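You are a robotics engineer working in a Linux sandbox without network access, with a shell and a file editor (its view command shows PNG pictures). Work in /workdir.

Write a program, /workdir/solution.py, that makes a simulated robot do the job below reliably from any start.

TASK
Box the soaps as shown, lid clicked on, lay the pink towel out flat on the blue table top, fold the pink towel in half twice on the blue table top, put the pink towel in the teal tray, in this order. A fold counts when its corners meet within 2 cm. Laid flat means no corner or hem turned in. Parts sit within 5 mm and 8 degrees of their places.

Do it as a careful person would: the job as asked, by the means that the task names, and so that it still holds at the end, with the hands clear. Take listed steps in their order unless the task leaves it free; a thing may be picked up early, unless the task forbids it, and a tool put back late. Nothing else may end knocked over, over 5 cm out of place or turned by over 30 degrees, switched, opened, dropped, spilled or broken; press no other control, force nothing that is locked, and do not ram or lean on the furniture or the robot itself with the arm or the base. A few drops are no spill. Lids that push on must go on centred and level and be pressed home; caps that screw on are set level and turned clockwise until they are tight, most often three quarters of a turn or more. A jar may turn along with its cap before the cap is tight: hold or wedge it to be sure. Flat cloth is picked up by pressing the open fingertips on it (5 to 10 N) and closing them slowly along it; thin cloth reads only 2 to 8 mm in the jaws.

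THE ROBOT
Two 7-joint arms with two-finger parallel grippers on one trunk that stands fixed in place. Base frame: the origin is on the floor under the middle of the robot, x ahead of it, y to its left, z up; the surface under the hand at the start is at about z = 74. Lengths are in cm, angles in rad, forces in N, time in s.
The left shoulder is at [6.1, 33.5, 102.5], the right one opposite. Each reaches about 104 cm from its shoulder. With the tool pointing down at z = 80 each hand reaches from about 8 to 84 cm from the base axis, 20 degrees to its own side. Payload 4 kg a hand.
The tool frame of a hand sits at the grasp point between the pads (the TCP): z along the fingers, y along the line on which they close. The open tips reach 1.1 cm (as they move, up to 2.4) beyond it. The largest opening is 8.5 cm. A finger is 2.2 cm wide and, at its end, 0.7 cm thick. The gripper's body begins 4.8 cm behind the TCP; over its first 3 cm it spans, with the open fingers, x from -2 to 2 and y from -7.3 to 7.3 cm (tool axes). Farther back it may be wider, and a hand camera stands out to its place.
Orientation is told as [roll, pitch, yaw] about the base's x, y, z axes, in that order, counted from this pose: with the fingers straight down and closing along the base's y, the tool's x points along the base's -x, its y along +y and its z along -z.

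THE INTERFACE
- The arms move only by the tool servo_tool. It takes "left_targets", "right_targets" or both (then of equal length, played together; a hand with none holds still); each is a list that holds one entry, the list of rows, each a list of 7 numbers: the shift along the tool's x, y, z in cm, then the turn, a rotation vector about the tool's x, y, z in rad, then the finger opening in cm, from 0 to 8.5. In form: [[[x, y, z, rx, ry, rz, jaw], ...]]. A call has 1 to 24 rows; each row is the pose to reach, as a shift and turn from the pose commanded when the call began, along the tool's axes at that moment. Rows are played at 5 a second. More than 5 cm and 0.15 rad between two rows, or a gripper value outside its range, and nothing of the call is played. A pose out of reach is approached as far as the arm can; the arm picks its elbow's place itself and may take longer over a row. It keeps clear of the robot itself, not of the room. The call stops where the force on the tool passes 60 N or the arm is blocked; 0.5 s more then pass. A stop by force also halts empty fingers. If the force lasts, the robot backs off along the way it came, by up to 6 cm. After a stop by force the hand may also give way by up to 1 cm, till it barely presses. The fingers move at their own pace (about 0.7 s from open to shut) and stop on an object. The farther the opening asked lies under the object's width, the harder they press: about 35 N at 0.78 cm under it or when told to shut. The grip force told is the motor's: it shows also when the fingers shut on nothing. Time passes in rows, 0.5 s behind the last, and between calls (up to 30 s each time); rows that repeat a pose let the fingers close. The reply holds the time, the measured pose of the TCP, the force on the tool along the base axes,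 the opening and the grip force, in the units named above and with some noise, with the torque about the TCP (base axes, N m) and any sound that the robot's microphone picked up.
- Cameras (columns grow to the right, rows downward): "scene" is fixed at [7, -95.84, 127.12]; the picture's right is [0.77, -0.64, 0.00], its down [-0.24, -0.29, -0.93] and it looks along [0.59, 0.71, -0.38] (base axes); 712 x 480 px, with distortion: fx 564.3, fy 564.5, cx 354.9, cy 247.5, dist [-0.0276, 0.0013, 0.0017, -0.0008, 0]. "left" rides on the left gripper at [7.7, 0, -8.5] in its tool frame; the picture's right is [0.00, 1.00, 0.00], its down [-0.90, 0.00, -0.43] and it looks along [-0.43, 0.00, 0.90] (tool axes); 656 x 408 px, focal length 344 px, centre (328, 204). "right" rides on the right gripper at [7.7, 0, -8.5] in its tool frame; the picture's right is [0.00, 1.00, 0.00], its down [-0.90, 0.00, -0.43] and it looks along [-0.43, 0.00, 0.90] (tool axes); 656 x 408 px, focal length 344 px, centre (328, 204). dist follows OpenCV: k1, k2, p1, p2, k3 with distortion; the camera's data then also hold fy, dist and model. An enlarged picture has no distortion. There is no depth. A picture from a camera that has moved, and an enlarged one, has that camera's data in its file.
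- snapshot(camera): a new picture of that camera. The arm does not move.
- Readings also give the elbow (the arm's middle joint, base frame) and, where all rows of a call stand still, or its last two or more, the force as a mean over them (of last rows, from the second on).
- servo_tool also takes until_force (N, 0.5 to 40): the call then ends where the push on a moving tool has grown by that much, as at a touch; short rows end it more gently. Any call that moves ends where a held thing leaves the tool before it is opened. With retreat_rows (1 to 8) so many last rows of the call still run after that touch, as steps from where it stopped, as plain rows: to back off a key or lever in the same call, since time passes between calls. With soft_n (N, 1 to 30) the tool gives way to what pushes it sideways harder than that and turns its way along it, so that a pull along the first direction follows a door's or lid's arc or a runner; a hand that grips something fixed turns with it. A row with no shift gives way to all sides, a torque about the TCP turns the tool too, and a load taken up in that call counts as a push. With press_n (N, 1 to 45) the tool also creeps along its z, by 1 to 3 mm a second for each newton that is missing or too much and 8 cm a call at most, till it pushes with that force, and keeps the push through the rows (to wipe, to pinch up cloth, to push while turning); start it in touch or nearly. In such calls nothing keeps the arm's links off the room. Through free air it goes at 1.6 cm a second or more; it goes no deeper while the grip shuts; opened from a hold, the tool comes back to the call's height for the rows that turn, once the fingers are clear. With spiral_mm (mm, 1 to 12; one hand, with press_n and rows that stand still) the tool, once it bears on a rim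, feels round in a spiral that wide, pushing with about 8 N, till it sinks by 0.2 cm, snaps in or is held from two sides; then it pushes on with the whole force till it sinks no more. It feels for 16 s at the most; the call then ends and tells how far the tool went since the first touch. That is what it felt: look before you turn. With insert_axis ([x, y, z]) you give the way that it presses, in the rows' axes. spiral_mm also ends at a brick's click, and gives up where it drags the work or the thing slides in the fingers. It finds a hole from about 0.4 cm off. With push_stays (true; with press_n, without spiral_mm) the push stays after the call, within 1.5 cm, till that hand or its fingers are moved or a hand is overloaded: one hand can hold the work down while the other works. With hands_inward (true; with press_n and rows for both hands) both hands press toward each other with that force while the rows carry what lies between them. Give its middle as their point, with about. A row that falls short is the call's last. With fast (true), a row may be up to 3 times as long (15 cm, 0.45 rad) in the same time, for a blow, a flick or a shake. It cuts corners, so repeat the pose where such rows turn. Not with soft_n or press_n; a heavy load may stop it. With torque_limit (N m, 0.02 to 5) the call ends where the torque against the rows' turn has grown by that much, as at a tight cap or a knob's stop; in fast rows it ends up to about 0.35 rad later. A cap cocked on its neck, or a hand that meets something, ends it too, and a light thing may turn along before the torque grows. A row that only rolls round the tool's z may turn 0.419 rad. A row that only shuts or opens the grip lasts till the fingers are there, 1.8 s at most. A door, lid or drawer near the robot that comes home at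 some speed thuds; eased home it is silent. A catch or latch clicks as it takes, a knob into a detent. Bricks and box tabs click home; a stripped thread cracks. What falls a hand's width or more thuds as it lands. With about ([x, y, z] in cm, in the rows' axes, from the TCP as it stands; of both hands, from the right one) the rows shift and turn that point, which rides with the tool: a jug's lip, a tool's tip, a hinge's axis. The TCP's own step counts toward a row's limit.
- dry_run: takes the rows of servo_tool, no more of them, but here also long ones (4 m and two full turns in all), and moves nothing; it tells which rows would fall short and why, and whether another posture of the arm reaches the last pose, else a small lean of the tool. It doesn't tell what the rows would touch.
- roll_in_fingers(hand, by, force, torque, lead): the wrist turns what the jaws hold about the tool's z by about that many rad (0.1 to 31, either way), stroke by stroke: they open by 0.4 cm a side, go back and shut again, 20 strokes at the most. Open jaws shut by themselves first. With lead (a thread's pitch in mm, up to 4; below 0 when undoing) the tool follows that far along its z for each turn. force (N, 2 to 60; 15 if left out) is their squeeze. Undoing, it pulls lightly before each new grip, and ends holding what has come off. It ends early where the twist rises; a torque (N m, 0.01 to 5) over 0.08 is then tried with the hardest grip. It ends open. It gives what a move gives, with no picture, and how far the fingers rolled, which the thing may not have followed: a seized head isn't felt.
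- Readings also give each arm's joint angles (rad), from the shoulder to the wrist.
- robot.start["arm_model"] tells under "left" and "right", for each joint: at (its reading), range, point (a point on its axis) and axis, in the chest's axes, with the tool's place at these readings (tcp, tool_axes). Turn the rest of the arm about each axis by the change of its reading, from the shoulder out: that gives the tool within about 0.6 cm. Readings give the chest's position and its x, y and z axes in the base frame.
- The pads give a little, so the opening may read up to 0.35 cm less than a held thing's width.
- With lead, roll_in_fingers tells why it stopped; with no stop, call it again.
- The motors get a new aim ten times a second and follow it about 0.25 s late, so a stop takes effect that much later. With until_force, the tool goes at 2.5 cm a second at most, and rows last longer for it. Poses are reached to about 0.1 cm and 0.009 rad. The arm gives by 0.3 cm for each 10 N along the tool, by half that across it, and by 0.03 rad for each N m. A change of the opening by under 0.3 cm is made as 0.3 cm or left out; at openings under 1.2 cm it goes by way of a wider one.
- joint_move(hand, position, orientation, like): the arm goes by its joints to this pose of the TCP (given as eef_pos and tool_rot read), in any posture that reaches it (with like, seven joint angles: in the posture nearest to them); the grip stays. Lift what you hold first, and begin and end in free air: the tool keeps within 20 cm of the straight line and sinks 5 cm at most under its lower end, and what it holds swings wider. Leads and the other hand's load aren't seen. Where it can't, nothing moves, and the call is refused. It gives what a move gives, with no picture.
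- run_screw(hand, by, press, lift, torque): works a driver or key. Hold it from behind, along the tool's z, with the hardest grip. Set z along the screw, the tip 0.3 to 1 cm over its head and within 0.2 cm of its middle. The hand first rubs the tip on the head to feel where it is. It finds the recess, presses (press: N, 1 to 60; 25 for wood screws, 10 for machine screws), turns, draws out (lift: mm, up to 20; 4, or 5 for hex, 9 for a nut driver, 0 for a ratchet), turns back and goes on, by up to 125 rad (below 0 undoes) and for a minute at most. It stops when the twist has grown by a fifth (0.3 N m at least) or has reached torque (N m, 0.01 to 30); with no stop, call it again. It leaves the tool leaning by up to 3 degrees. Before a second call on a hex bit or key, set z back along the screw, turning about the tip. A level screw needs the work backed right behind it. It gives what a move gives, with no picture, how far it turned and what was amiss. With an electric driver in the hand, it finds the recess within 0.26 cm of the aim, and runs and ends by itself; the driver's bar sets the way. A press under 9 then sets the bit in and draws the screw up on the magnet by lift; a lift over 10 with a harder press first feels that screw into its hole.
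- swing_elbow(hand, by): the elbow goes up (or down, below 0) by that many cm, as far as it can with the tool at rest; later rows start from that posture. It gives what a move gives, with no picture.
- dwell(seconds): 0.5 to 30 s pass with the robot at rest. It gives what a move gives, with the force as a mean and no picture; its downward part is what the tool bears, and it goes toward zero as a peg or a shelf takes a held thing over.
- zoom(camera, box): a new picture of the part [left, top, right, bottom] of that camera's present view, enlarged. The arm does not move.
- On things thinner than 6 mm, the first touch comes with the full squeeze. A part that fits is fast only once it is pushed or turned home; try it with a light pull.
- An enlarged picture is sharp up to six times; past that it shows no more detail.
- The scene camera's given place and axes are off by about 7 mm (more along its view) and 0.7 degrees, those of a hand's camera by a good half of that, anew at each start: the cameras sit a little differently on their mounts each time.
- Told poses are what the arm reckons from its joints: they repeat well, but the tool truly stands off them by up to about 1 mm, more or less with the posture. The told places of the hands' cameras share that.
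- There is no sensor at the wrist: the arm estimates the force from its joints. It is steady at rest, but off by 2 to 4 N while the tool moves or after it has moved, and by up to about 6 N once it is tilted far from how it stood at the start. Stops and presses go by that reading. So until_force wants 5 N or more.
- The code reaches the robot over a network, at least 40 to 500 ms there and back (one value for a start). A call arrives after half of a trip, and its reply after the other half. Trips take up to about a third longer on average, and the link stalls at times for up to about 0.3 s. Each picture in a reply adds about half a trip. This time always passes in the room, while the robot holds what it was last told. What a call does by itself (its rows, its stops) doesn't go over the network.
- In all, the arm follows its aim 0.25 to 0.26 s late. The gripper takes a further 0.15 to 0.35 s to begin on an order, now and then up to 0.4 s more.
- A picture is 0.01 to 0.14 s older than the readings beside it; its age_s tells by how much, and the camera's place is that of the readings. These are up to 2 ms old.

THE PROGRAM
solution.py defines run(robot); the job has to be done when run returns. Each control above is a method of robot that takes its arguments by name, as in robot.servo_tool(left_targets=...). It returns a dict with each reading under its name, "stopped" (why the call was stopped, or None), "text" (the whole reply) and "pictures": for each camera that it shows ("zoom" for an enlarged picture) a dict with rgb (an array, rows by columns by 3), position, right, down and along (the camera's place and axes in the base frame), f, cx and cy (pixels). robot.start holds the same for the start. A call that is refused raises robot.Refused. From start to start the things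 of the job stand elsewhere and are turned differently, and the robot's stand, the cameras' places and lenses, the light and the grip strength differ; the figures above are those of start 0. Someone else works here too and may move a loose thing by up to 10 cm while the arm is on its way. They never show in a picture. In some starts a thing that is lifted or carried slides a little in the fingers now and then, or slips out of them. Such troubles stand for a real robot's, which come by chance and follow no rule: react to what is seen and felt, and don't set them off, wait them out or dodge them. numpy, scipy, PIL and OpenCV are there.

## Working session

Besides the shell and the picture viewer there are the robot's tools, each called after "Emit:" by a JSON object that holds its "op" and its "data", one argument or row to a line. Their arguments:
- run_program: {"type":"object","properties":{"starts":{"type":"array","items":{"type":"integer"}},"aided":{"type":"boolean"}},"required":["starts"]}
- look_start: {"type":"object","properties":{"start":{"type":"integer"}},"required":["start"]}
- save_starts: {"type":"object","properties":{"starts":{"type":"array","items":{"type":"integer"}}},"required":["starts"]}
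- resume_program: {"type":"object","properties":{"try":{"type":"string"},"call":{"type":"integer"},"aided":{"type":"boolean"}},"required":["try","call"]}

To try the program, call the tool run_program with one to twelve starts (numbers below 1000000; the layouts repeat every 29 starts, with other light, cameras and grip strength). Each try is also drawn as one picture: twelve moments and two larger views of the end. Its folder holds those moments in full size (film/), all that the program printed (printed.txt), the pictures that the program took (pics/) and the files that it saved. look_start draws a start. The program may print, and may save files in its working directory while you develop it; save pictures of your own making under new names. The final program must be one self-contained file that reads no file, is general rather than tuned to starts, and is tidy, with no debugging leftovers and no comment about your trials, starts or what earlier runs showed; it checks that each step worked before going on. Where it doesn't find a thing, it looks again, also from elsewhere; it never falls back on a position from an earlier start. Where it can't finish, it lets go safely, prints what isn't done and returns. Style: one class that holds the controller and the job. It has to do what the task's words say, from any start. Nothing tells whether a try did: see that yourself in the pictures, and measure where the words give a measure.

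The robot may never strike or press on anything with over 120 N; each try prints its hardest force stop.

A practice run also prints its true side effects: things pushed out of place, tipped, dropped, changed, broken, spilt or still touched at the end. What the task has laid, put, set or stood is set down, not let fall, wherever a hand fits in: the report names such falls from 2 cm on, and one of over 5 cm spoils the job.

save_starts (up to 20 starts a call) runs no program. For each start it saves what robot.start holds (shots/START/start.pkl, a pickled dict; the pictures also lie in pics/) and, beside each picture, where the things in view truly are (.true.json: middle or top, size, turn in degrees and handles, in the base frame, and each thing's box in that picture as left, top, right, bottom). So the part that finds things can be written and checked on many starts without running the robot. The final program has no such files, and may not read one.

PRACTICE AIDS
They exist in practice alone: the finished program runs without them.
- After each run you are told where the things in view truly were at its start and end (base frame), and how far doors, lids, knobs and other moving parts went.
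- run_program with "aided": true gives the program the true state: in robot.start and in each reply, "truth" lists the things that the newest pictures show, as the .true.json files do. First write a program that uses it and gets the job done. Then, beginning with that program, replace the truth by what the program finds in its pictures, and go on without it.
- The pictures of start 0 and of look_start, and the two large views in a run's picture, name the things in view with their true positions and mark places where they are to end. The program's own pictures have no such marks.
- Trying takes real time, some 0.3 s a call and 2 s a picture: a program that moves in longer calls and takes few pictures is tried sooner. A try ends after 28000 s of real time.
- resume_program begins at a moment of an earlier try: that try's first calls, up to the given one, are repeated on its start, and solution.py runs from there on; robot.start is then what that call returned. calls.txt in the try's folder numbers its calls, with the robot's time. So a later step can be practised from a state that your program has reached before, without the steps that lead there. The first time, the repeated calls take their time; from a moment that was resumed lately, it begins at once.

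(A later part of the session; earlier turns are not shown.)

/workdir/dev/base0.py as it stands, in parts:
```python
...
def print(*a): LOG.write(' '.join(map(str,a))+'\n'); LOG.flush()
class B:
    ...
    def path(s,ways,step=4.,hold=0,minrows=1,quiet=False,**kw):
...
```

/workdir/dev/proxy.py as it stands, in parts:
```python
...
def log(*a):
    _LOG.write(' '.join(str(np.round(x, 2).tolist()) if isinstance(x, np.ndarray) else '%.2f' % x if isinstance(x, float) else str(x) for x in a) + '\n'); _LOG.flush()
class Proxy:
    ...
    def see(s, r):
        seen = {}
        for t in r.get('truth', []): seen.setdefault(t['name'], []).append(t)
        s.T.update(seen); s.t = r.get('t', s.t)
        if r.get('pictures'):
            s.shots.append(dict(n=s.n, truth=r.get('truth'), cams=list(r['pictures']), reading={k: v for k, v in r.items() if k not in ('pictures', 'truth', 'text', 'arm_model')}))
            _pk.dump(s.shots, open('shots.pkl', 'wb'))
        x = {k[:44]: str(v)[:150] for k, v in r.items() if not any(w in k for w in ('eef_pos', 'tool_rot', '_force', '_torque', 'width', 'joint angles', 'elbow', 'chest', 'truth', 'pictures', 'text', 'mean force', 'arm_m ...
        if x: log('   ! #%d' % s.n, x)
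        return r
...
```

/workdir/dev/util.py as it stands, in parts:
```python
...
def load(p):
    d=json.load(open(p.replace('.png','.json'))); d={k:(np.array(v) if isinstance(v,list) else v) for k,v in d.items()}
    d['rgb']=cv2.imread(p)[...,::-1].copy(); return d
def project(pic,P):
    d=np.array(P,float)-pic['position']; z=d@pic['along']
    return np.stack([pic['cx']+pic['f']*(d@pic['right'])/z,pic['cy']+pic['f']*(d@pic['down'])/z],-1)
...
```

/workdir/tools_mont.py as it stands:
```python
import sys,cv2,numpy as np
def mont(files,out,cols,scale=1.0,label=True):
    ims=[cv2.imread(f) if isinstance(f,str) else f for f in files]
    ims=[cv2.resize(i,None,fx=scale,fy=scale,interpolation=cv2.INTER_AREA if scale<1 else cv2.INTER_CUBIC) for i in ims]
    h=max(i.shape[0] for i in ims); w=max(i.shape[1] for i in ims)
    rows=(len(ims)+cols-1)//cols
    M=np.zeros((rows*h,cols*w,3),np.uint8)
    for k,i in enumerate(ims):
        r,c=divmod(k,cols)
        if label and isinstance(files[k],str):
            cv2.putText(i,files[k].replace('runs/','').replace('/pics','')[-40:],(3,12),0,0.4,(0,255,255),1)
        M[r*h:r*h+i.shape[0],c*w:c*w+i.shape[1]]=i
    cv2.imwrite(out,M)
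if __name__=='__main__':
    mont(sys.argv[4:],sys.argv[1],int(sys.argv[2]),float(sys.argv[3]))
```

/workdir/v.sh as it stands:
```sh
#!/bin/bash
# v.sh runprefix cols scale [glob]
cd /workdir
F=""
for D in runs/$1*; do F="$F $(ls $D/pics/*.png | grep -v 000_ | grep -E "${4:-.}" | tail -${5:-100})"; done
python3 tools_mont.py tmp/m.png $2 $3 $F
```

```bash
cd /workdir; cat runs/018_start0/log.txt runs/018_start2/log.txt; ls runs/018_start0/pics | tr '\n' ' '; cat runs/018_start0/pics/002_left.json | tr -d ' \n'; ./v.sh 018_start1 4 0.6
```

```text
   ! #1 {"left joints allow a turn about the tool's z ": '[5.236, -2.443]', "right joints allow a turn about the tool's z": '[2.793, -3.491]'}
   ! #2 {"left joints allow a turn about the tool's z ": '[4.887, -3.491]', "right joints allow a turn about the tool's z": '[3.491, -4.887]'}
True 7.50 [36.01, 24.98, 103.99, 3.14, 0.42, -0.0, 8.5] [0.57, -0.25, 0.11, 2.18, 0.28, 0.86, -0.61] [0.58, -0.21, 0.02, 2.15, 0.3, 0.86, -0.72]
   ! #3 {'taken': ''}
   ! #4 {'taken': ''}
   ! #5 {"left joints allow a turn about the tool's z ": '[4.887, -2.443]', "right joints allow a turn about the tool's z": '[2.269, -5.76]'}
True 13.00 [50.07, 29.99, 102.02, 4.72, -0.0, 0.0, 8.5] [0.39, 0.35, 0.45, 1.54, -0.16, 1.29, -1.49] [0.35, 0.35, 0.31, 1.52, -0.11, 1.28, -1.6]
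   ! #6 {'taken': ''}
   ! #7 {'taken': ''}
   ! #8 {"left joints allow a turn about the tool's z ": '[2.793, -5.236]', "right joints allow a turn about the tool's z": '[5.061, -2.793]'}
   ! #9 {"left joints allow a turn about the tool's z ": '[2.618, -5.411]', "right joints allow a turn about the tool's z": '[5.236, -2.793]'}
True 21.40 [50.01, 22.03, 102.01, 1.57, 0.0, 0.0, 8.5] [0.09, 0.38, -0.22, 1.48, 0.09, 1.29, 1.25] [0.09, 0.41, -0.32, 1.44, 0.13, 1.31, 1.15]
   ! #10 {'taken': ''}
   ! #11 {'taken': ''}
   ! #12 {"left joints allow a turn about the tool's z ": '[4.014, -3.84]', "right joints allow a turn about the tool's z": '[3.665, -4.189]'}
True 27.10 [60.93, 24.95, 107.0, 3.15, 0.55, 0.0, 8.5] [0.29, 0.23, 0.11, 1.66, 0.11, 0.71, -0.26] [0.31, 0.25, 0.04, 1.64, 0.19, 0.72, -0.38]
   ! #13 {'taken': ''}
   ! #14 {'taken': ''}
   ! #15 {"left joints allow a turn about the tool's z ": '[2.967, -4.363]', "right joints allow a turn about the tool's z": '[3.142, -4.363]'}
   ! #16 {'taken': ''}
   ! #17 {"right joints allow a turn about the tool's z": '[1.745, -5.061]'}
   ! #18 {'taken': ''}
   ! #19 {"right joints allow a turn about the tool's z": '[3.142, -3.142]'}
   ! #20 {"left joints allow a turn about the tool's z ": '[4.014, -4.014]'}
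   ! #21 {'taken': ''}
   ! #22 {"left joints allow a turn about the tool's z ": '[4.538, -3.665]'}
   ! #23 {'taken': ''}
   ! #24 {"left joints allow a turn about the tool's z ": '[4.887, -2.094]'}
   ! #25 {'taken': ''}
48.00 57.29
   ! #1 {"left joints allow a turn about the tool's z ": '[4.363, -3.142]', "right joints allow a turn about the tool's z": '[2.967, -3.316]'}
   ! #2 {"left joints allow a turn about the tool's z ": '[4.887, -2.618]', "right joints allow a turn about the tool's z": '[3.491, -4.887]'}
True 7.30 [36.08, 25.09, 104.01, 3.14, 0.42, 0.0, 8.5] [-2.06, 0.27, -2.58, 2.16, 0.46, 0.89, -0.74] [0.25, -0.21, -0.24, 2.15, 0.2, 0.83, -0.6]
   ! #3 {'taken': ''}
   ! #4 {'taken': ''}
   ! #5 {"left joints allow a turn about the tool's z ": '[4.538, -2.443]', "right joints allow a turn about the tool's z": '[1.571, -5.76]'}
True 12.30 [50.02, 29.85, 101.95, 4.72, -0.0, -0.01, 8.5] [-2.5, -0.48, -2.17, 1.5, -0.4, 1.37, -1.22] [0.13, 0.35, -0.0, 1.52, 0.0, 1.28, -1.71]
   ! #6 {'taken': ''}
   ! #7 {'taken': ''}
   ! #8 {"left joints allow a turn about the tool's z ": '[1.745, -5.236]', "right joints allow a turn about the tool's z": '[4.363, -2.793]'}
   ! #9 {"left joints allow a turn about the tool's z ": '[1.571, -5.411]', "right joints allow a turn about the tool's z": '[4.538, -2.793]'}
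True 20.00 [49.91, 21.99, 101.97, 1.57, 0.0, 0.0, 8.5] [-2.52, -0.43, -2.49, 1.48, -0.26, 1.33, 1.61] [-0.12, 0.47, -0.67, 1.44, 0.29, 1.33, 1.01]
   ! #10 {'taken': ''}
   ! #11 {'taken': ''}
   ! #12 {"left joints allow a turn about the tool's z ": '[3.142, -3.84]', "right joints allow a turn about the tool's z": '[2.793, -4.189]'}
True 25.30 [61.1, 24.97, 106.97, 3.15, 0.55, -0.0, 8.5] [-2.23, -0.4, -2.06, 1.63, -0.52, 0.81, 0.3] [0.07, 0.27, -0.26, 1.62, 0.33, 0.75, -0.48]
   ! #13 {'taken': ''}
   ! #14 {'taken': ''}
   ! #15 {"left joints allow a turn about the tool's z ": '[2.618, -2.793]', "right joints allow a turn about the tool's z": '[3.142, -4.712]'}
   ! #16 {'taken': ''}
   ! #17 {"right joints allow a turn about the tool's z": '[1.571, -5.236]'}
   ! #18 {'taken': ''}
   ! #19 {"right joints allow a turn about the tool's z": '[2.967, -3.316]'}
   ! #20 {"left joints allow a turn about the tool's z ": '[1.571, -4.887]'}
   ! #21 {'taken': ''}
   ! #22 {"left joints allow a turn about the tool's z ": '[2.094, -5.061]'}
   ! #23 {'taken': ''}
   ! #24 {"left joints allow a turn about the tool's z ": '[2.793, -4.189]'}
   ! #25 {'taken': ''}
42.20 59.29
000_left.json 000_left.png 000_right.json 000_right.png 000_scene.json 000_scene.png 004_left.json 004_left.png 005_right.json 005_right.png 008_left.json 008_left.png 009_right.json 009_right.png 013_left.json 013_left.png 014_right.json 014_right.png 017_left.json 017_left.png 018_right.json 018_right.png 020_right.json 020_right.png 023_right.json 023_right.png 027_left.json 027_left.png 030_left.json 030_left.png 032_left.json 032_left.png cat: runs/018_start0/pics/002_left.json: No such file or directory
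```

View /workdir/tmp/m.png

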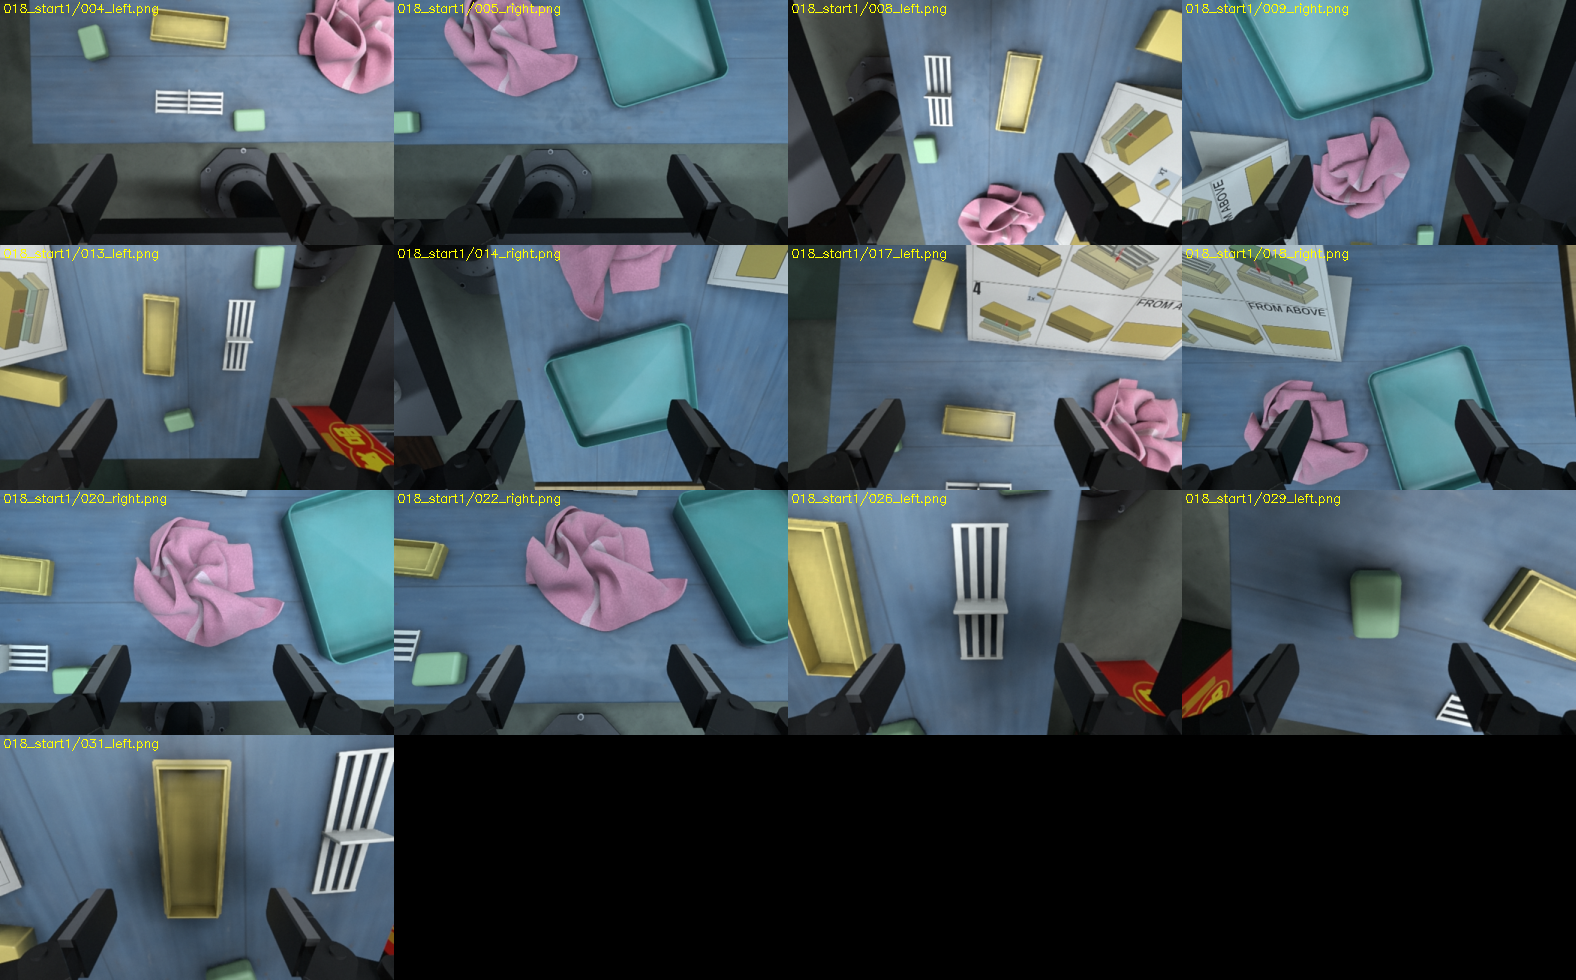

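```bash
cd /workdir; cat runs/018_start0/pics/004_left.json | tr -d ' \n'; echo; cat dev/util.py; sed -i "s/'so far'))/'so far', 'allow a turn', 'taken'))/" dev/proxy.py
cat > dev/cal.py <<'E'
import sys,glob,time,pickle; sys.path.insert(0,'dev')
from util import load
import numpy as np,cv2,itertools
from scipy.optimize import least_squares
from scipy.spatial.transform import Rotation
def feats(pic):
    g=cv2.cvtColor(pic['rgb'],cv2.COLOR_RGB2GRAY)
    g=cv2.createCLAHE(3.0,(6,4)).apply(g)
    k,d=cv2.SIFT_create(1500,contrastThreshold=0.015).detectAndCompute(g,None)
    p=np.array([q.pt for q in k])
    return np.c_[(p-[pic['cx'],pic['cy']])/pic['f'],np.ones(len(p))],np.sqrt(d/d.sum(1,keepdims=True))
def cam(pic): return np.array(pic['position']),np.array([pic['right'],pic['down'],pic['along']]).T
def calib(pics,verbose=True):
    F=[feats(p) for p in pics]; C=[cam(p) for p in pics]
    pairs=[]
    for i,j in itertools.combinations(range(len(pics)),2):
        a=F[i][0]@C[i][1].T; b=F[j][0]@C[j][1].T; a/=np.linalg.norm(a,axis=1)[:,None]; b/=np.linalg.norm(b,axis=1)[:,None]
        t=C[j][0]-C[i][0]; t/=np.linalg.norm(t)
        n=np.cross(t,a); n/=np.linalg.norm(n,axis=1)[:,None]
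        e=abs(n@b.T)
        D=np.sqrt(np.maximum(2-2*F[i][1]@F[j][1].T,0)); D[e>0.12]=2
        o=np.argsort(D,1)[:,:2]; r=np.arange(len(D))
        ok=(D[r,o[:,0]]<0.75*D[r,o[:,1]])&(D.argmin(0)[o[:,0]]==r)&(np.linalg.norm(F[i][0]-F[j][0][o[:,0]],axis=1)>0.01)
        pairs.append((i,j,F[i][0][ok],F[j][0][o[ok,0]]))
    def res(x,split=False):
        R=Rotation.from_rotvec(x[3:]).as_matrix(); out=[]
        for i,j,a,b in pairs:
            t=C[j][0]+C[j][1]@x[:3]-C[i][0]-C[i][1]@x[:3]
            a=a@(C[i][1]@R).T; b=b@(C[j][1]@R).T
            na=np.cross(t,a); nb=np.cross(t,b)
            out.append(344*(na*b).sum(1)/np.sqrt((na**2).sum(1)+(nb**2).sum(1)))
        return out if split else np.concatenate(out+[x/[.4,.4,.4,.008,.008,.008]*0.4])
    x=np.zeros(6)
    for s in(6,2,0.6):
        S=least_squares(res,x,loss='cauchy',f_scale=s,x_scale=[1,1,1,.02,.02,.02]); x=S.x
    r=res(x,True); cov=np.linalg.inv(S.jac.T@S.jac)*0.16
    if verbose: print(np.round(x[:3],2),np.round(np.degrees(x[3:]),2),'sd',np.round(np.sqrt(np.diag(cov))[:3],3),[(int((abs(q)<1).sum()),len(q)) for q in r],round(np.median(abs(np.concatenate(r))),2))
    return x
if __name__=='__main__':
  for D in sorted(glob.glob('runs/018*')):
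    for h in('left','right'):
        P=[load(f) for f in sorted(glob.glob(D+'/pics/*_%s.png'%h))]
        t=time.time(); calib(P[1:5]); calib(P[:5]); calib(P); print(time.time()-t)
E
python3 dev/cal.py
```

```text
{"position":[39.57,24.91,114.84],"right":[0.0024,-1.0,0.0022],"down":[-0.9996,-0.0024,0.027],"along":[-0.027,-0.0023,-0.9996],"f":344.0,"cx":328.0,"cy":204.0,"age_s":0.027}
import json,cv2,numpy as np
def load(p):
    d=json.load(open(p.replace('.png','.json'))); d={k:(np.array(v) if isinstance(v,list) else v) for k,v in d.items()}
    d['rgb']=cv2.imread(p)[...,::-1].copy(); return d
def project(pic,P):
    d=np.array(P,float)-pic['position']; z=d@pic['along']
    return np.stack([pic['cx']+pic['f']*(d@pic['right'])/z,pic['cy']+pic['f']*(d@pic['down'])/z],-1)
def ortho(pic,x0,x1,y0,y1,z=74.6,s=10,marks=()):
    X,Y=np.meshgrid(np.arange(x1,x0,-1/s),np.arange(y1,y0,-1/s),indexing='ij')
    uv=project(pic,np.stack([X,Y,0*X+z],-1)).astype(np.float32)
    im=cv2.remap(pic['rgb'],uv[...,0],uv[...,1],cv2.INTER_LINEAR)[...,::-1].copy()
    for x in range(int(x0)//5*5+5,int(x1),5): cv2.line(im,(0,int((x1-x)*s)),(8,int((x1-x)*s)),(0,255,255)); cv2.putText(im,str(x),(9,int((x1-x)*s)+4),0,.35,(0,255,255))
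    for y in range(int(y0)//5*5+5,int(y1),5): cv2.line(im,(int((y1-y)*s),0),(int((y1-y)*s),8),(0,255,255)); cv2.putText(im,str(y),(int((y1-y)*s)-8,18),0,.35,(0,255,255))
    for m in marks: cv2.circle(im,(int((y1-m[1])*s),int((x1-m[0])*s)),3,(0,255,0),-1)
    return im
[ 0.21  0.13 -0.02] [ 0.11 -0.22 -0.47] sd [0.017 0.024 0.029] [(65, 86), (43, 63), (35, 63), (31, 72), (37, 58), (38, 72)] 0.62
[ 0.22  0.13 -0.02] [ 0.12 -0.23 -0.44] sd [0.015 0.021 0.024] [(23, 31), (69, 91), (33, 58), (29, 68), (65, 86), (43, 63), (34, 63), (31, 72), (37, 58), (38, 72)] 0.52
[ 0.26  0.13 -0.03] [ 0.11 -0.28 -0.43] sd [0.009 0.016 0.019] [(23, 31), (68, 91), (33, 58), (29, 68), (3, 6), (23, 42), (5, 16), (65, 86), (43, 63), (34, 63), (19, 32), (11, 33), (1, 15), (30, 72), (36, 58), (13, 25), (10, 27), (11, 34), (37, 72), (21, 39), (8, 19), (8, 22), (14, 28), (4, 19), (6, 23), (8, 26), (2, 12), (1, 7)] 0.82
6.080073595046997
[ 0.09 -0.51  0.06] [ 0.14 -0.13 -0.02] sd [0.046 0.026 0.04 ] [(20, 40), (11, 29), (7, 17), (17, 37), (26, 41), (10, 22)] 1.22
[ 0.18 -0.56  0.09] [ 0.14 -0.25  0.08] sd [0.038 0.03  0.041] [(32, 41), (9, 35), (4, 20), (12, 28), (21, 40), (10, 29), (7, 17), (17, 37), (26, 41), (10, 22)] 1.29
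[ 0.35 -0.61  0.15] [ 0.09 -0.41  0.23] sd [0.02  0.024 0.029] [(31, 41), (9, 35), (4, 20), (11, 28), (12, 29), (31, 64), (21, 40), (10, 29), (6, 17), (7, 15), (21, 33), (15, 37), (25, 41), (2, 19), (9, 27), (9, 22), (10, 21), (12, 27), (28, 44), (16, 35), (49, 86)] 1.1
4.760167121887207
[0.4  0.47 0.39] [ 0.23 -0.04  0.17] sd [0.028 0.022 0.031] [(52, 72), (25, 49), (18, 42), (47, 63), (29, 43), (31, 54)] 0.51
[0.37 0.34 0.4 ] [ 0.06 -0.01  0.19] sd [0.02  0.017 0.028] [(31, 39), (48, 75), (16, 41), (27, 54), (52, 72), (23, 49), (17, 42), (49, 63), (29, 43), (30, 54)] 0.62
[0.3  0.4  0.39] [0.13 0.07 0.18] sd [0.013 0.019 0.025] [(29, 39), (49, 75), (16, 41), (27, 54), (2, 13), (4, 13), (12, 31), (51, 72), (23, 49), (17, 42), (9, 26), (2, 25), (10, 25), (49, 63), (29, 43), (5, 15), (4, 14), (7, 27), (30, 54), (16, 44), (3, 23), (18, 37), (3, 15), (2, 8), (7, 22), (1, 13), (6, 29), (1, 14)] 1.37
5.852625131607056
[-0.34  0.5  -0.24] [0.57 0.13 0.29] sd [0.022 0.023 0.046] [(35, 55), (27, 47), (17, 30), (37, 64), (16, 34), (17, 40)] 0.81
[-0.25  0.07 -0.07] [0.02 0.05 0.19] sd [0.019 0.02  0.031] [(39, 50), (44, 65), (33, 49), (24, 44), (33, 55), (26, 47), (17, 30), (38, 64), (15, 34), (17, 40)] 0.52
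[-0.29  0.25 -0.15] [0.24 0.08 0.24] sd [0.01  0.013 0.02 ] [(37, 50), (44, 65), (32, 49), (25, 44), (80, 107), (77, 106), (37, 55), (27, 47), (17, 30), (44, 62), (50, 68), (37, 64), (15, 34), (21, 37), (10, 25), (17, 40), (40, 53), (10, 27), (12, 30), (6, 27), (55, 95)] 0.45
6.823857545852661
[-0.17 -0.3   0.93] [-0.76  0.91 -0.7 ] sd [0.025 0.036 0.105] [(7, 25), (6, 26), (5, 25), (4, 22), (3, 16), (4, 15)] 4.17
[0.61 0.15 0.7 ] [-0.17  0.02 -0.47] sd [0.039 0.028 0.114] [(52, 64), (11, 28), (5, 15), (12, 29), (8, 25), (12, 26), (4, 25), (4, 22), (3, 16), (3, 15)] 1.76
[0.5  0.21 0.54] [-0.16  0.14 -0.43] sd [0.025 0.018 0.046] [(51, 64), (12, 28), (5, 15), (12, 29), (5, 10), (2, 9), (1, 3), (8, 25), (12, 26), (4, 25), (6, 12), (2, 5), (2, 14), (4, 22), (3, 16), (0, 8), (5, 18), (5, 10), (3, 15), (4, 15), (3, 15), (5, 22), (0, 16), (0, 5), (6, 10), (1, 12), (0, 8), (1, 9)] 4.03
5.213653802871704
[-0.46  0.05 -0.47] [ 0.89 -0.39  0.51] sd [0.027 0.025 0.056] [(31, 47), (18, 34), (17, 38), (30, 48), (14, 27), (16, 31)] 0.73
[-0.24  0.07 -0.55] [ 0.91 -0.65  0.46] sd [0.028 0.027 0.047] [(61, 72), (12, 30), (8, 28), (39, 64), (32, 47), (19, 34), (17, 38), (29, 48), (14, 27), (16, 31)] 0.61
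[-0.29 -0.23 -0.44] [ 0.59 -0.57  0.34] sd [0.02  0.017 0.026] [(60, 72), (14, 30), (9, 28), (39, 64), (31, 48), (84, 108), (33, 47), (18, 34), (20, 38), (33, 38), (46, 57), (29, 48), (13, 27), (15, 25), (8, 28), (16, 31), (13, 31), (5, 25), (24, 43), (6, 24), (84, 131)] 0.54
4.730650424957275
[-0.2   0.17  0.41] [0.04 0.18 0.34] sd [0.04  0.071 0.056] [(33, 50), (16, 27), (14, 23), (19, 27), (13, 25), (9, 24)] 0.7
[-0.27  0.33  0.36] [0.25 0.29 0.3 ] sd [0.032 0.025 0.052] [(52, 79), (23, 39), (11, 19), (9, 24), (33, 50), (15, 27), (14, 23), (19, 27), (13, 25), (9, 24)] 0.67
[-0.17  0.09  0.37] [-0.06  0.17  0.3 ] sd [0.015 0.016 0.03 ] [(53, 79), (24, 39), (11, 19), (9, 24), (5, 14), (9, 14), (1, 10), (33, 50), (16, 27), (14, 23), (13, 22), (6, 13), (3, 23), (20, 27), (13, 25), (12, 21), (9, 19), (3, 11), (9, 24), (12, 25), (3, 10), (0, 10), (7, 16), (1, 7), (2, 12), (0, 12), (1, 8), (0, 13)] 1.16
5.09185266494751
[ 0.41  0.36 -0.16] [0.31 0.1  0.26] sd [0.028 0.042 0.054] [(12, 23), (10, 22), (7, 18), (7, 25), (11, 23), (11, 21)] 1.36
[ 0.32  0.33 -0.2 ] [0.26 0.18 0.19] sd [0.042 0.039 0.051] [(41, 61), (6, 22), (6, 23), (5, 17), (12, 23), (11, 22), (7, 18), (6, 25), (12, 23), (11, 21)] 1.29
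[ 0.46  0.17 -0.08] [ 0.08 -0.05 -0.05] sd [0.017 0.031 0.04 ] [(40, 61), (4, 22), (7, 23), (5, 17), (42, 61), (23, 50), (12, 23), (10, 22), (9, 18), (27, 47), (14, 32), (4, 25), (11, 23), (7, 11), (0, 10), (11, 21), (15, 30), (4, 12), (9, 18), (2, 17), (21, 56)] 1.2
5.200561285018921
```

```bash
cd /workdir; cat > dev/colstat.py <<'E'
import sys,glob,json,pickle; sys.path.insert(0,'dev')
from util import load,project
import numpy as np,cv2
rows={}
im=np.full((800,1600,3),255,np.uint8)
col={'green soap':(0,180,0),'soap dish lid':(0,200,255),'soap dish':(0,120,255),'pink towel':(200,100,255),'towel tray':(160,160,0),'drain grid':(0,0,0),'table':(255,0,0)}
for n in range(16):
  for h in('left','right'):
    f=f'shots/{n}/pics/000_{h}.png'; p=load(f); T=json.load(open(f.replace('.png','.true.json')))
    T=T if isinstance(T,list) else T['things']
    a=cv2.GaussianBlur(p['rgb'].astype(np.float32),(0,0),1)+3
    ch=np.stack([np.log(a[...,0]/a[...,1]),np.log(a[...,2]/a[...,1])],-1)
    m=(ch[...,1]>0.05)&(ch[...,0]<-0.1)&(a[...,2]>50)
    t=np.median(ch[m],0); tb=np.median(a[m],0)
    print(n,h,np.round(t,2),np.round(tb),round(m.mean(),2))
    def put(c,k):
        for o,q in((0,c),(800,c-t+[-0.35,0.25])): cv2.circle(im,(o+int(480+q[0]*400),int(300-q[1]*400)),2,col[k],-1)
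    idx=np.argwhere(m)
    for i in idx[np.random.choice(len(idx),40)]: put(ch[i[0],i[1]],'table')
    for q in T:
        if q['name'] not in col: continue
        c=np.array(q.get('centre',q.get('top')),float)
        if q['name']=='drain grid': c[2]=76.6
        for k in range(12):
            uv=project(p,c+np.r_[np.random.randn(2)*(0.05 if q['name']=='drain grid' else 0.6),0]).round().astype(int)
            if 0<uv[0]<656 and 0<uv[1]<250: put(ch[uv[1],uv[0]],q['name'])
for o in(0,800):
    for v in np.arange(-1,0.8,0.2):
        cv2.line(im,(o+int(480+v*400),0),(o+int(480+v*400),800),(200,200,200)); cv2.putText(im,'%.1f'%v,(o+int(480+v*400),790),0,.4,(0,0,0))
        cv2.line(im,(o,int(300-v*400)),(o+800,int(300-v*400)),(200,200,200)); cv2.putText(im,'%.1f'%v,(o,int(300-v*400)),0,.4,(0,0,0))
cv2.imwrite('tmp/m.png',im)
E
python3 dev/colstat.py | paste - - | cut -c1-150
```

```text
0 left [-0.17  0.16] [ 99. 117. 136.] 0.55	0 right [-0.19  0.17] [ 82.  99. 118.] 0.41
1 left [-0.21  0.17] [ 87. 106. 126.] 0.51	1 right [-0.32  0.22] [ 84. 115. 144.] 0.57
2 left [-0.23  0.13] [ 78.  99. 113.] 0.56	2 right [-0.19  0.13] [106. 128. 146.] 0.51
3 left [-0.18  0.17] [ 91. 109. 129.] 0.54	3 right [-0.18  0.12] [ 88. 105. 118.] 0.55
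4 left [-0.16  0.1 ] [ 85. 100. 111.] 0.59	4 right [-0.17  0.1 ] [ 99. 117. 130.] 0.5
5 left [-0.23  0.13] [ 86. 108. 122.] 0.59	5 right [-0.15  0.1 ] [ 91. 106. 116.] 0.48
6 left [-0.17  0.1 ] [ 78.  93. 103.] 0.54	6 right [-0.15  0.1 ] [ 87. 102. 112.] 0.49
7 left [-0.13  0.15] [ 79.  91. 107.] 0.47	7 right [-0.26  0.22] [ 94. 121. 152.] 0.63
8 left [-0.18  0.16] [ 77.  92. 108.] 0.58	8 right [-0.19  0.15] [101. 122. 141.] 0.44
9 left [-0.17  0.12] [ 74.  89. 101.] 0.6	9 right [-0.21  0.12] [ 81.  99. 112.] 0.49
10 left [-0.25  0.2 ] [ 71.  90. 109.] 0.53	10 right [-0.26  0.21] [ 72.  94. 116.] 0.57
11 left [-0.18  0.12] [72. 86. 98.] 0.62	11 right [-0.17  0.12] [ 79.  93. 105.] 0.55
12 left [-0.22  0.15] [ 83. 103. 119.] 0.53	12 right [-0.19  0.13] [ 89. 107. 122.] 0.49
13 left [-0.19  0.18] [ 92. 111. 133.] 0.46	13 right [-0.2   0.17] [103. 125. 149.] 0.46
14 left [-0.15  0.09] [106. 122. 135.] 0.56	14 right [-0.19  0.11] [ 90. 108. 121.] 0.42
15 left [-0.21  0.17] [ 82. 101. 121.] 0.54	15 right [-0.28  0.2 ] [ 74.  98. 121.] 0.38
```

View /workdir/tmp/m.png

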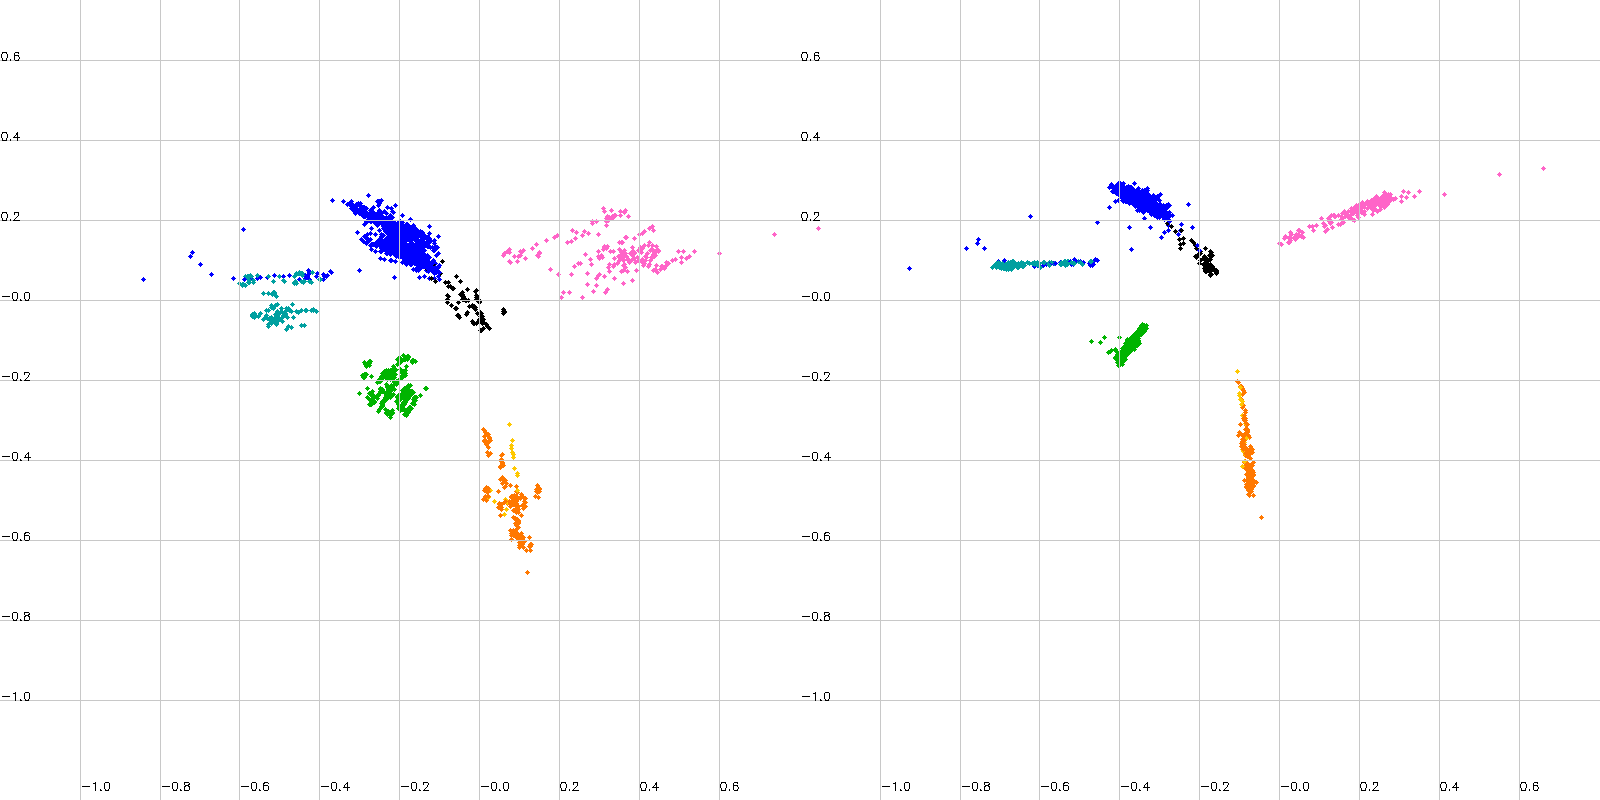

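```bash
cd /workdir; ls runs/005_start3/pics | grep png | tr '\n' ' '; python3 - <<'E'
import cv2,glob,numpy as np
F=sorted(glob.glob('runs/018_start3/pics/*_left.png'))[-3:]
ims=[cv2.resize(cv2.imread(f)[20:330,228:428],None,fx=2.6,fy=2.6,interpolation=cv2.INTER_CUBIC) for f in F]
cv2.imwrite('tmp/z.png',np.hstack(ims))
E
./v.sh 005_start3 4 0.6 left
```

```text
000_left.png 000_right.png 000_scene.png 004_left.png 006_zoom.png 009_zoom.png 015_left.png 017_left.png 022_left.png 028_left.png 031_left.png 035_left.png 042_left.png 045_left.png 049_left.png 055_left.png 058_left.png 060_left.png 063_left.png 070_left.png 075_left.png 081_left.png 
```

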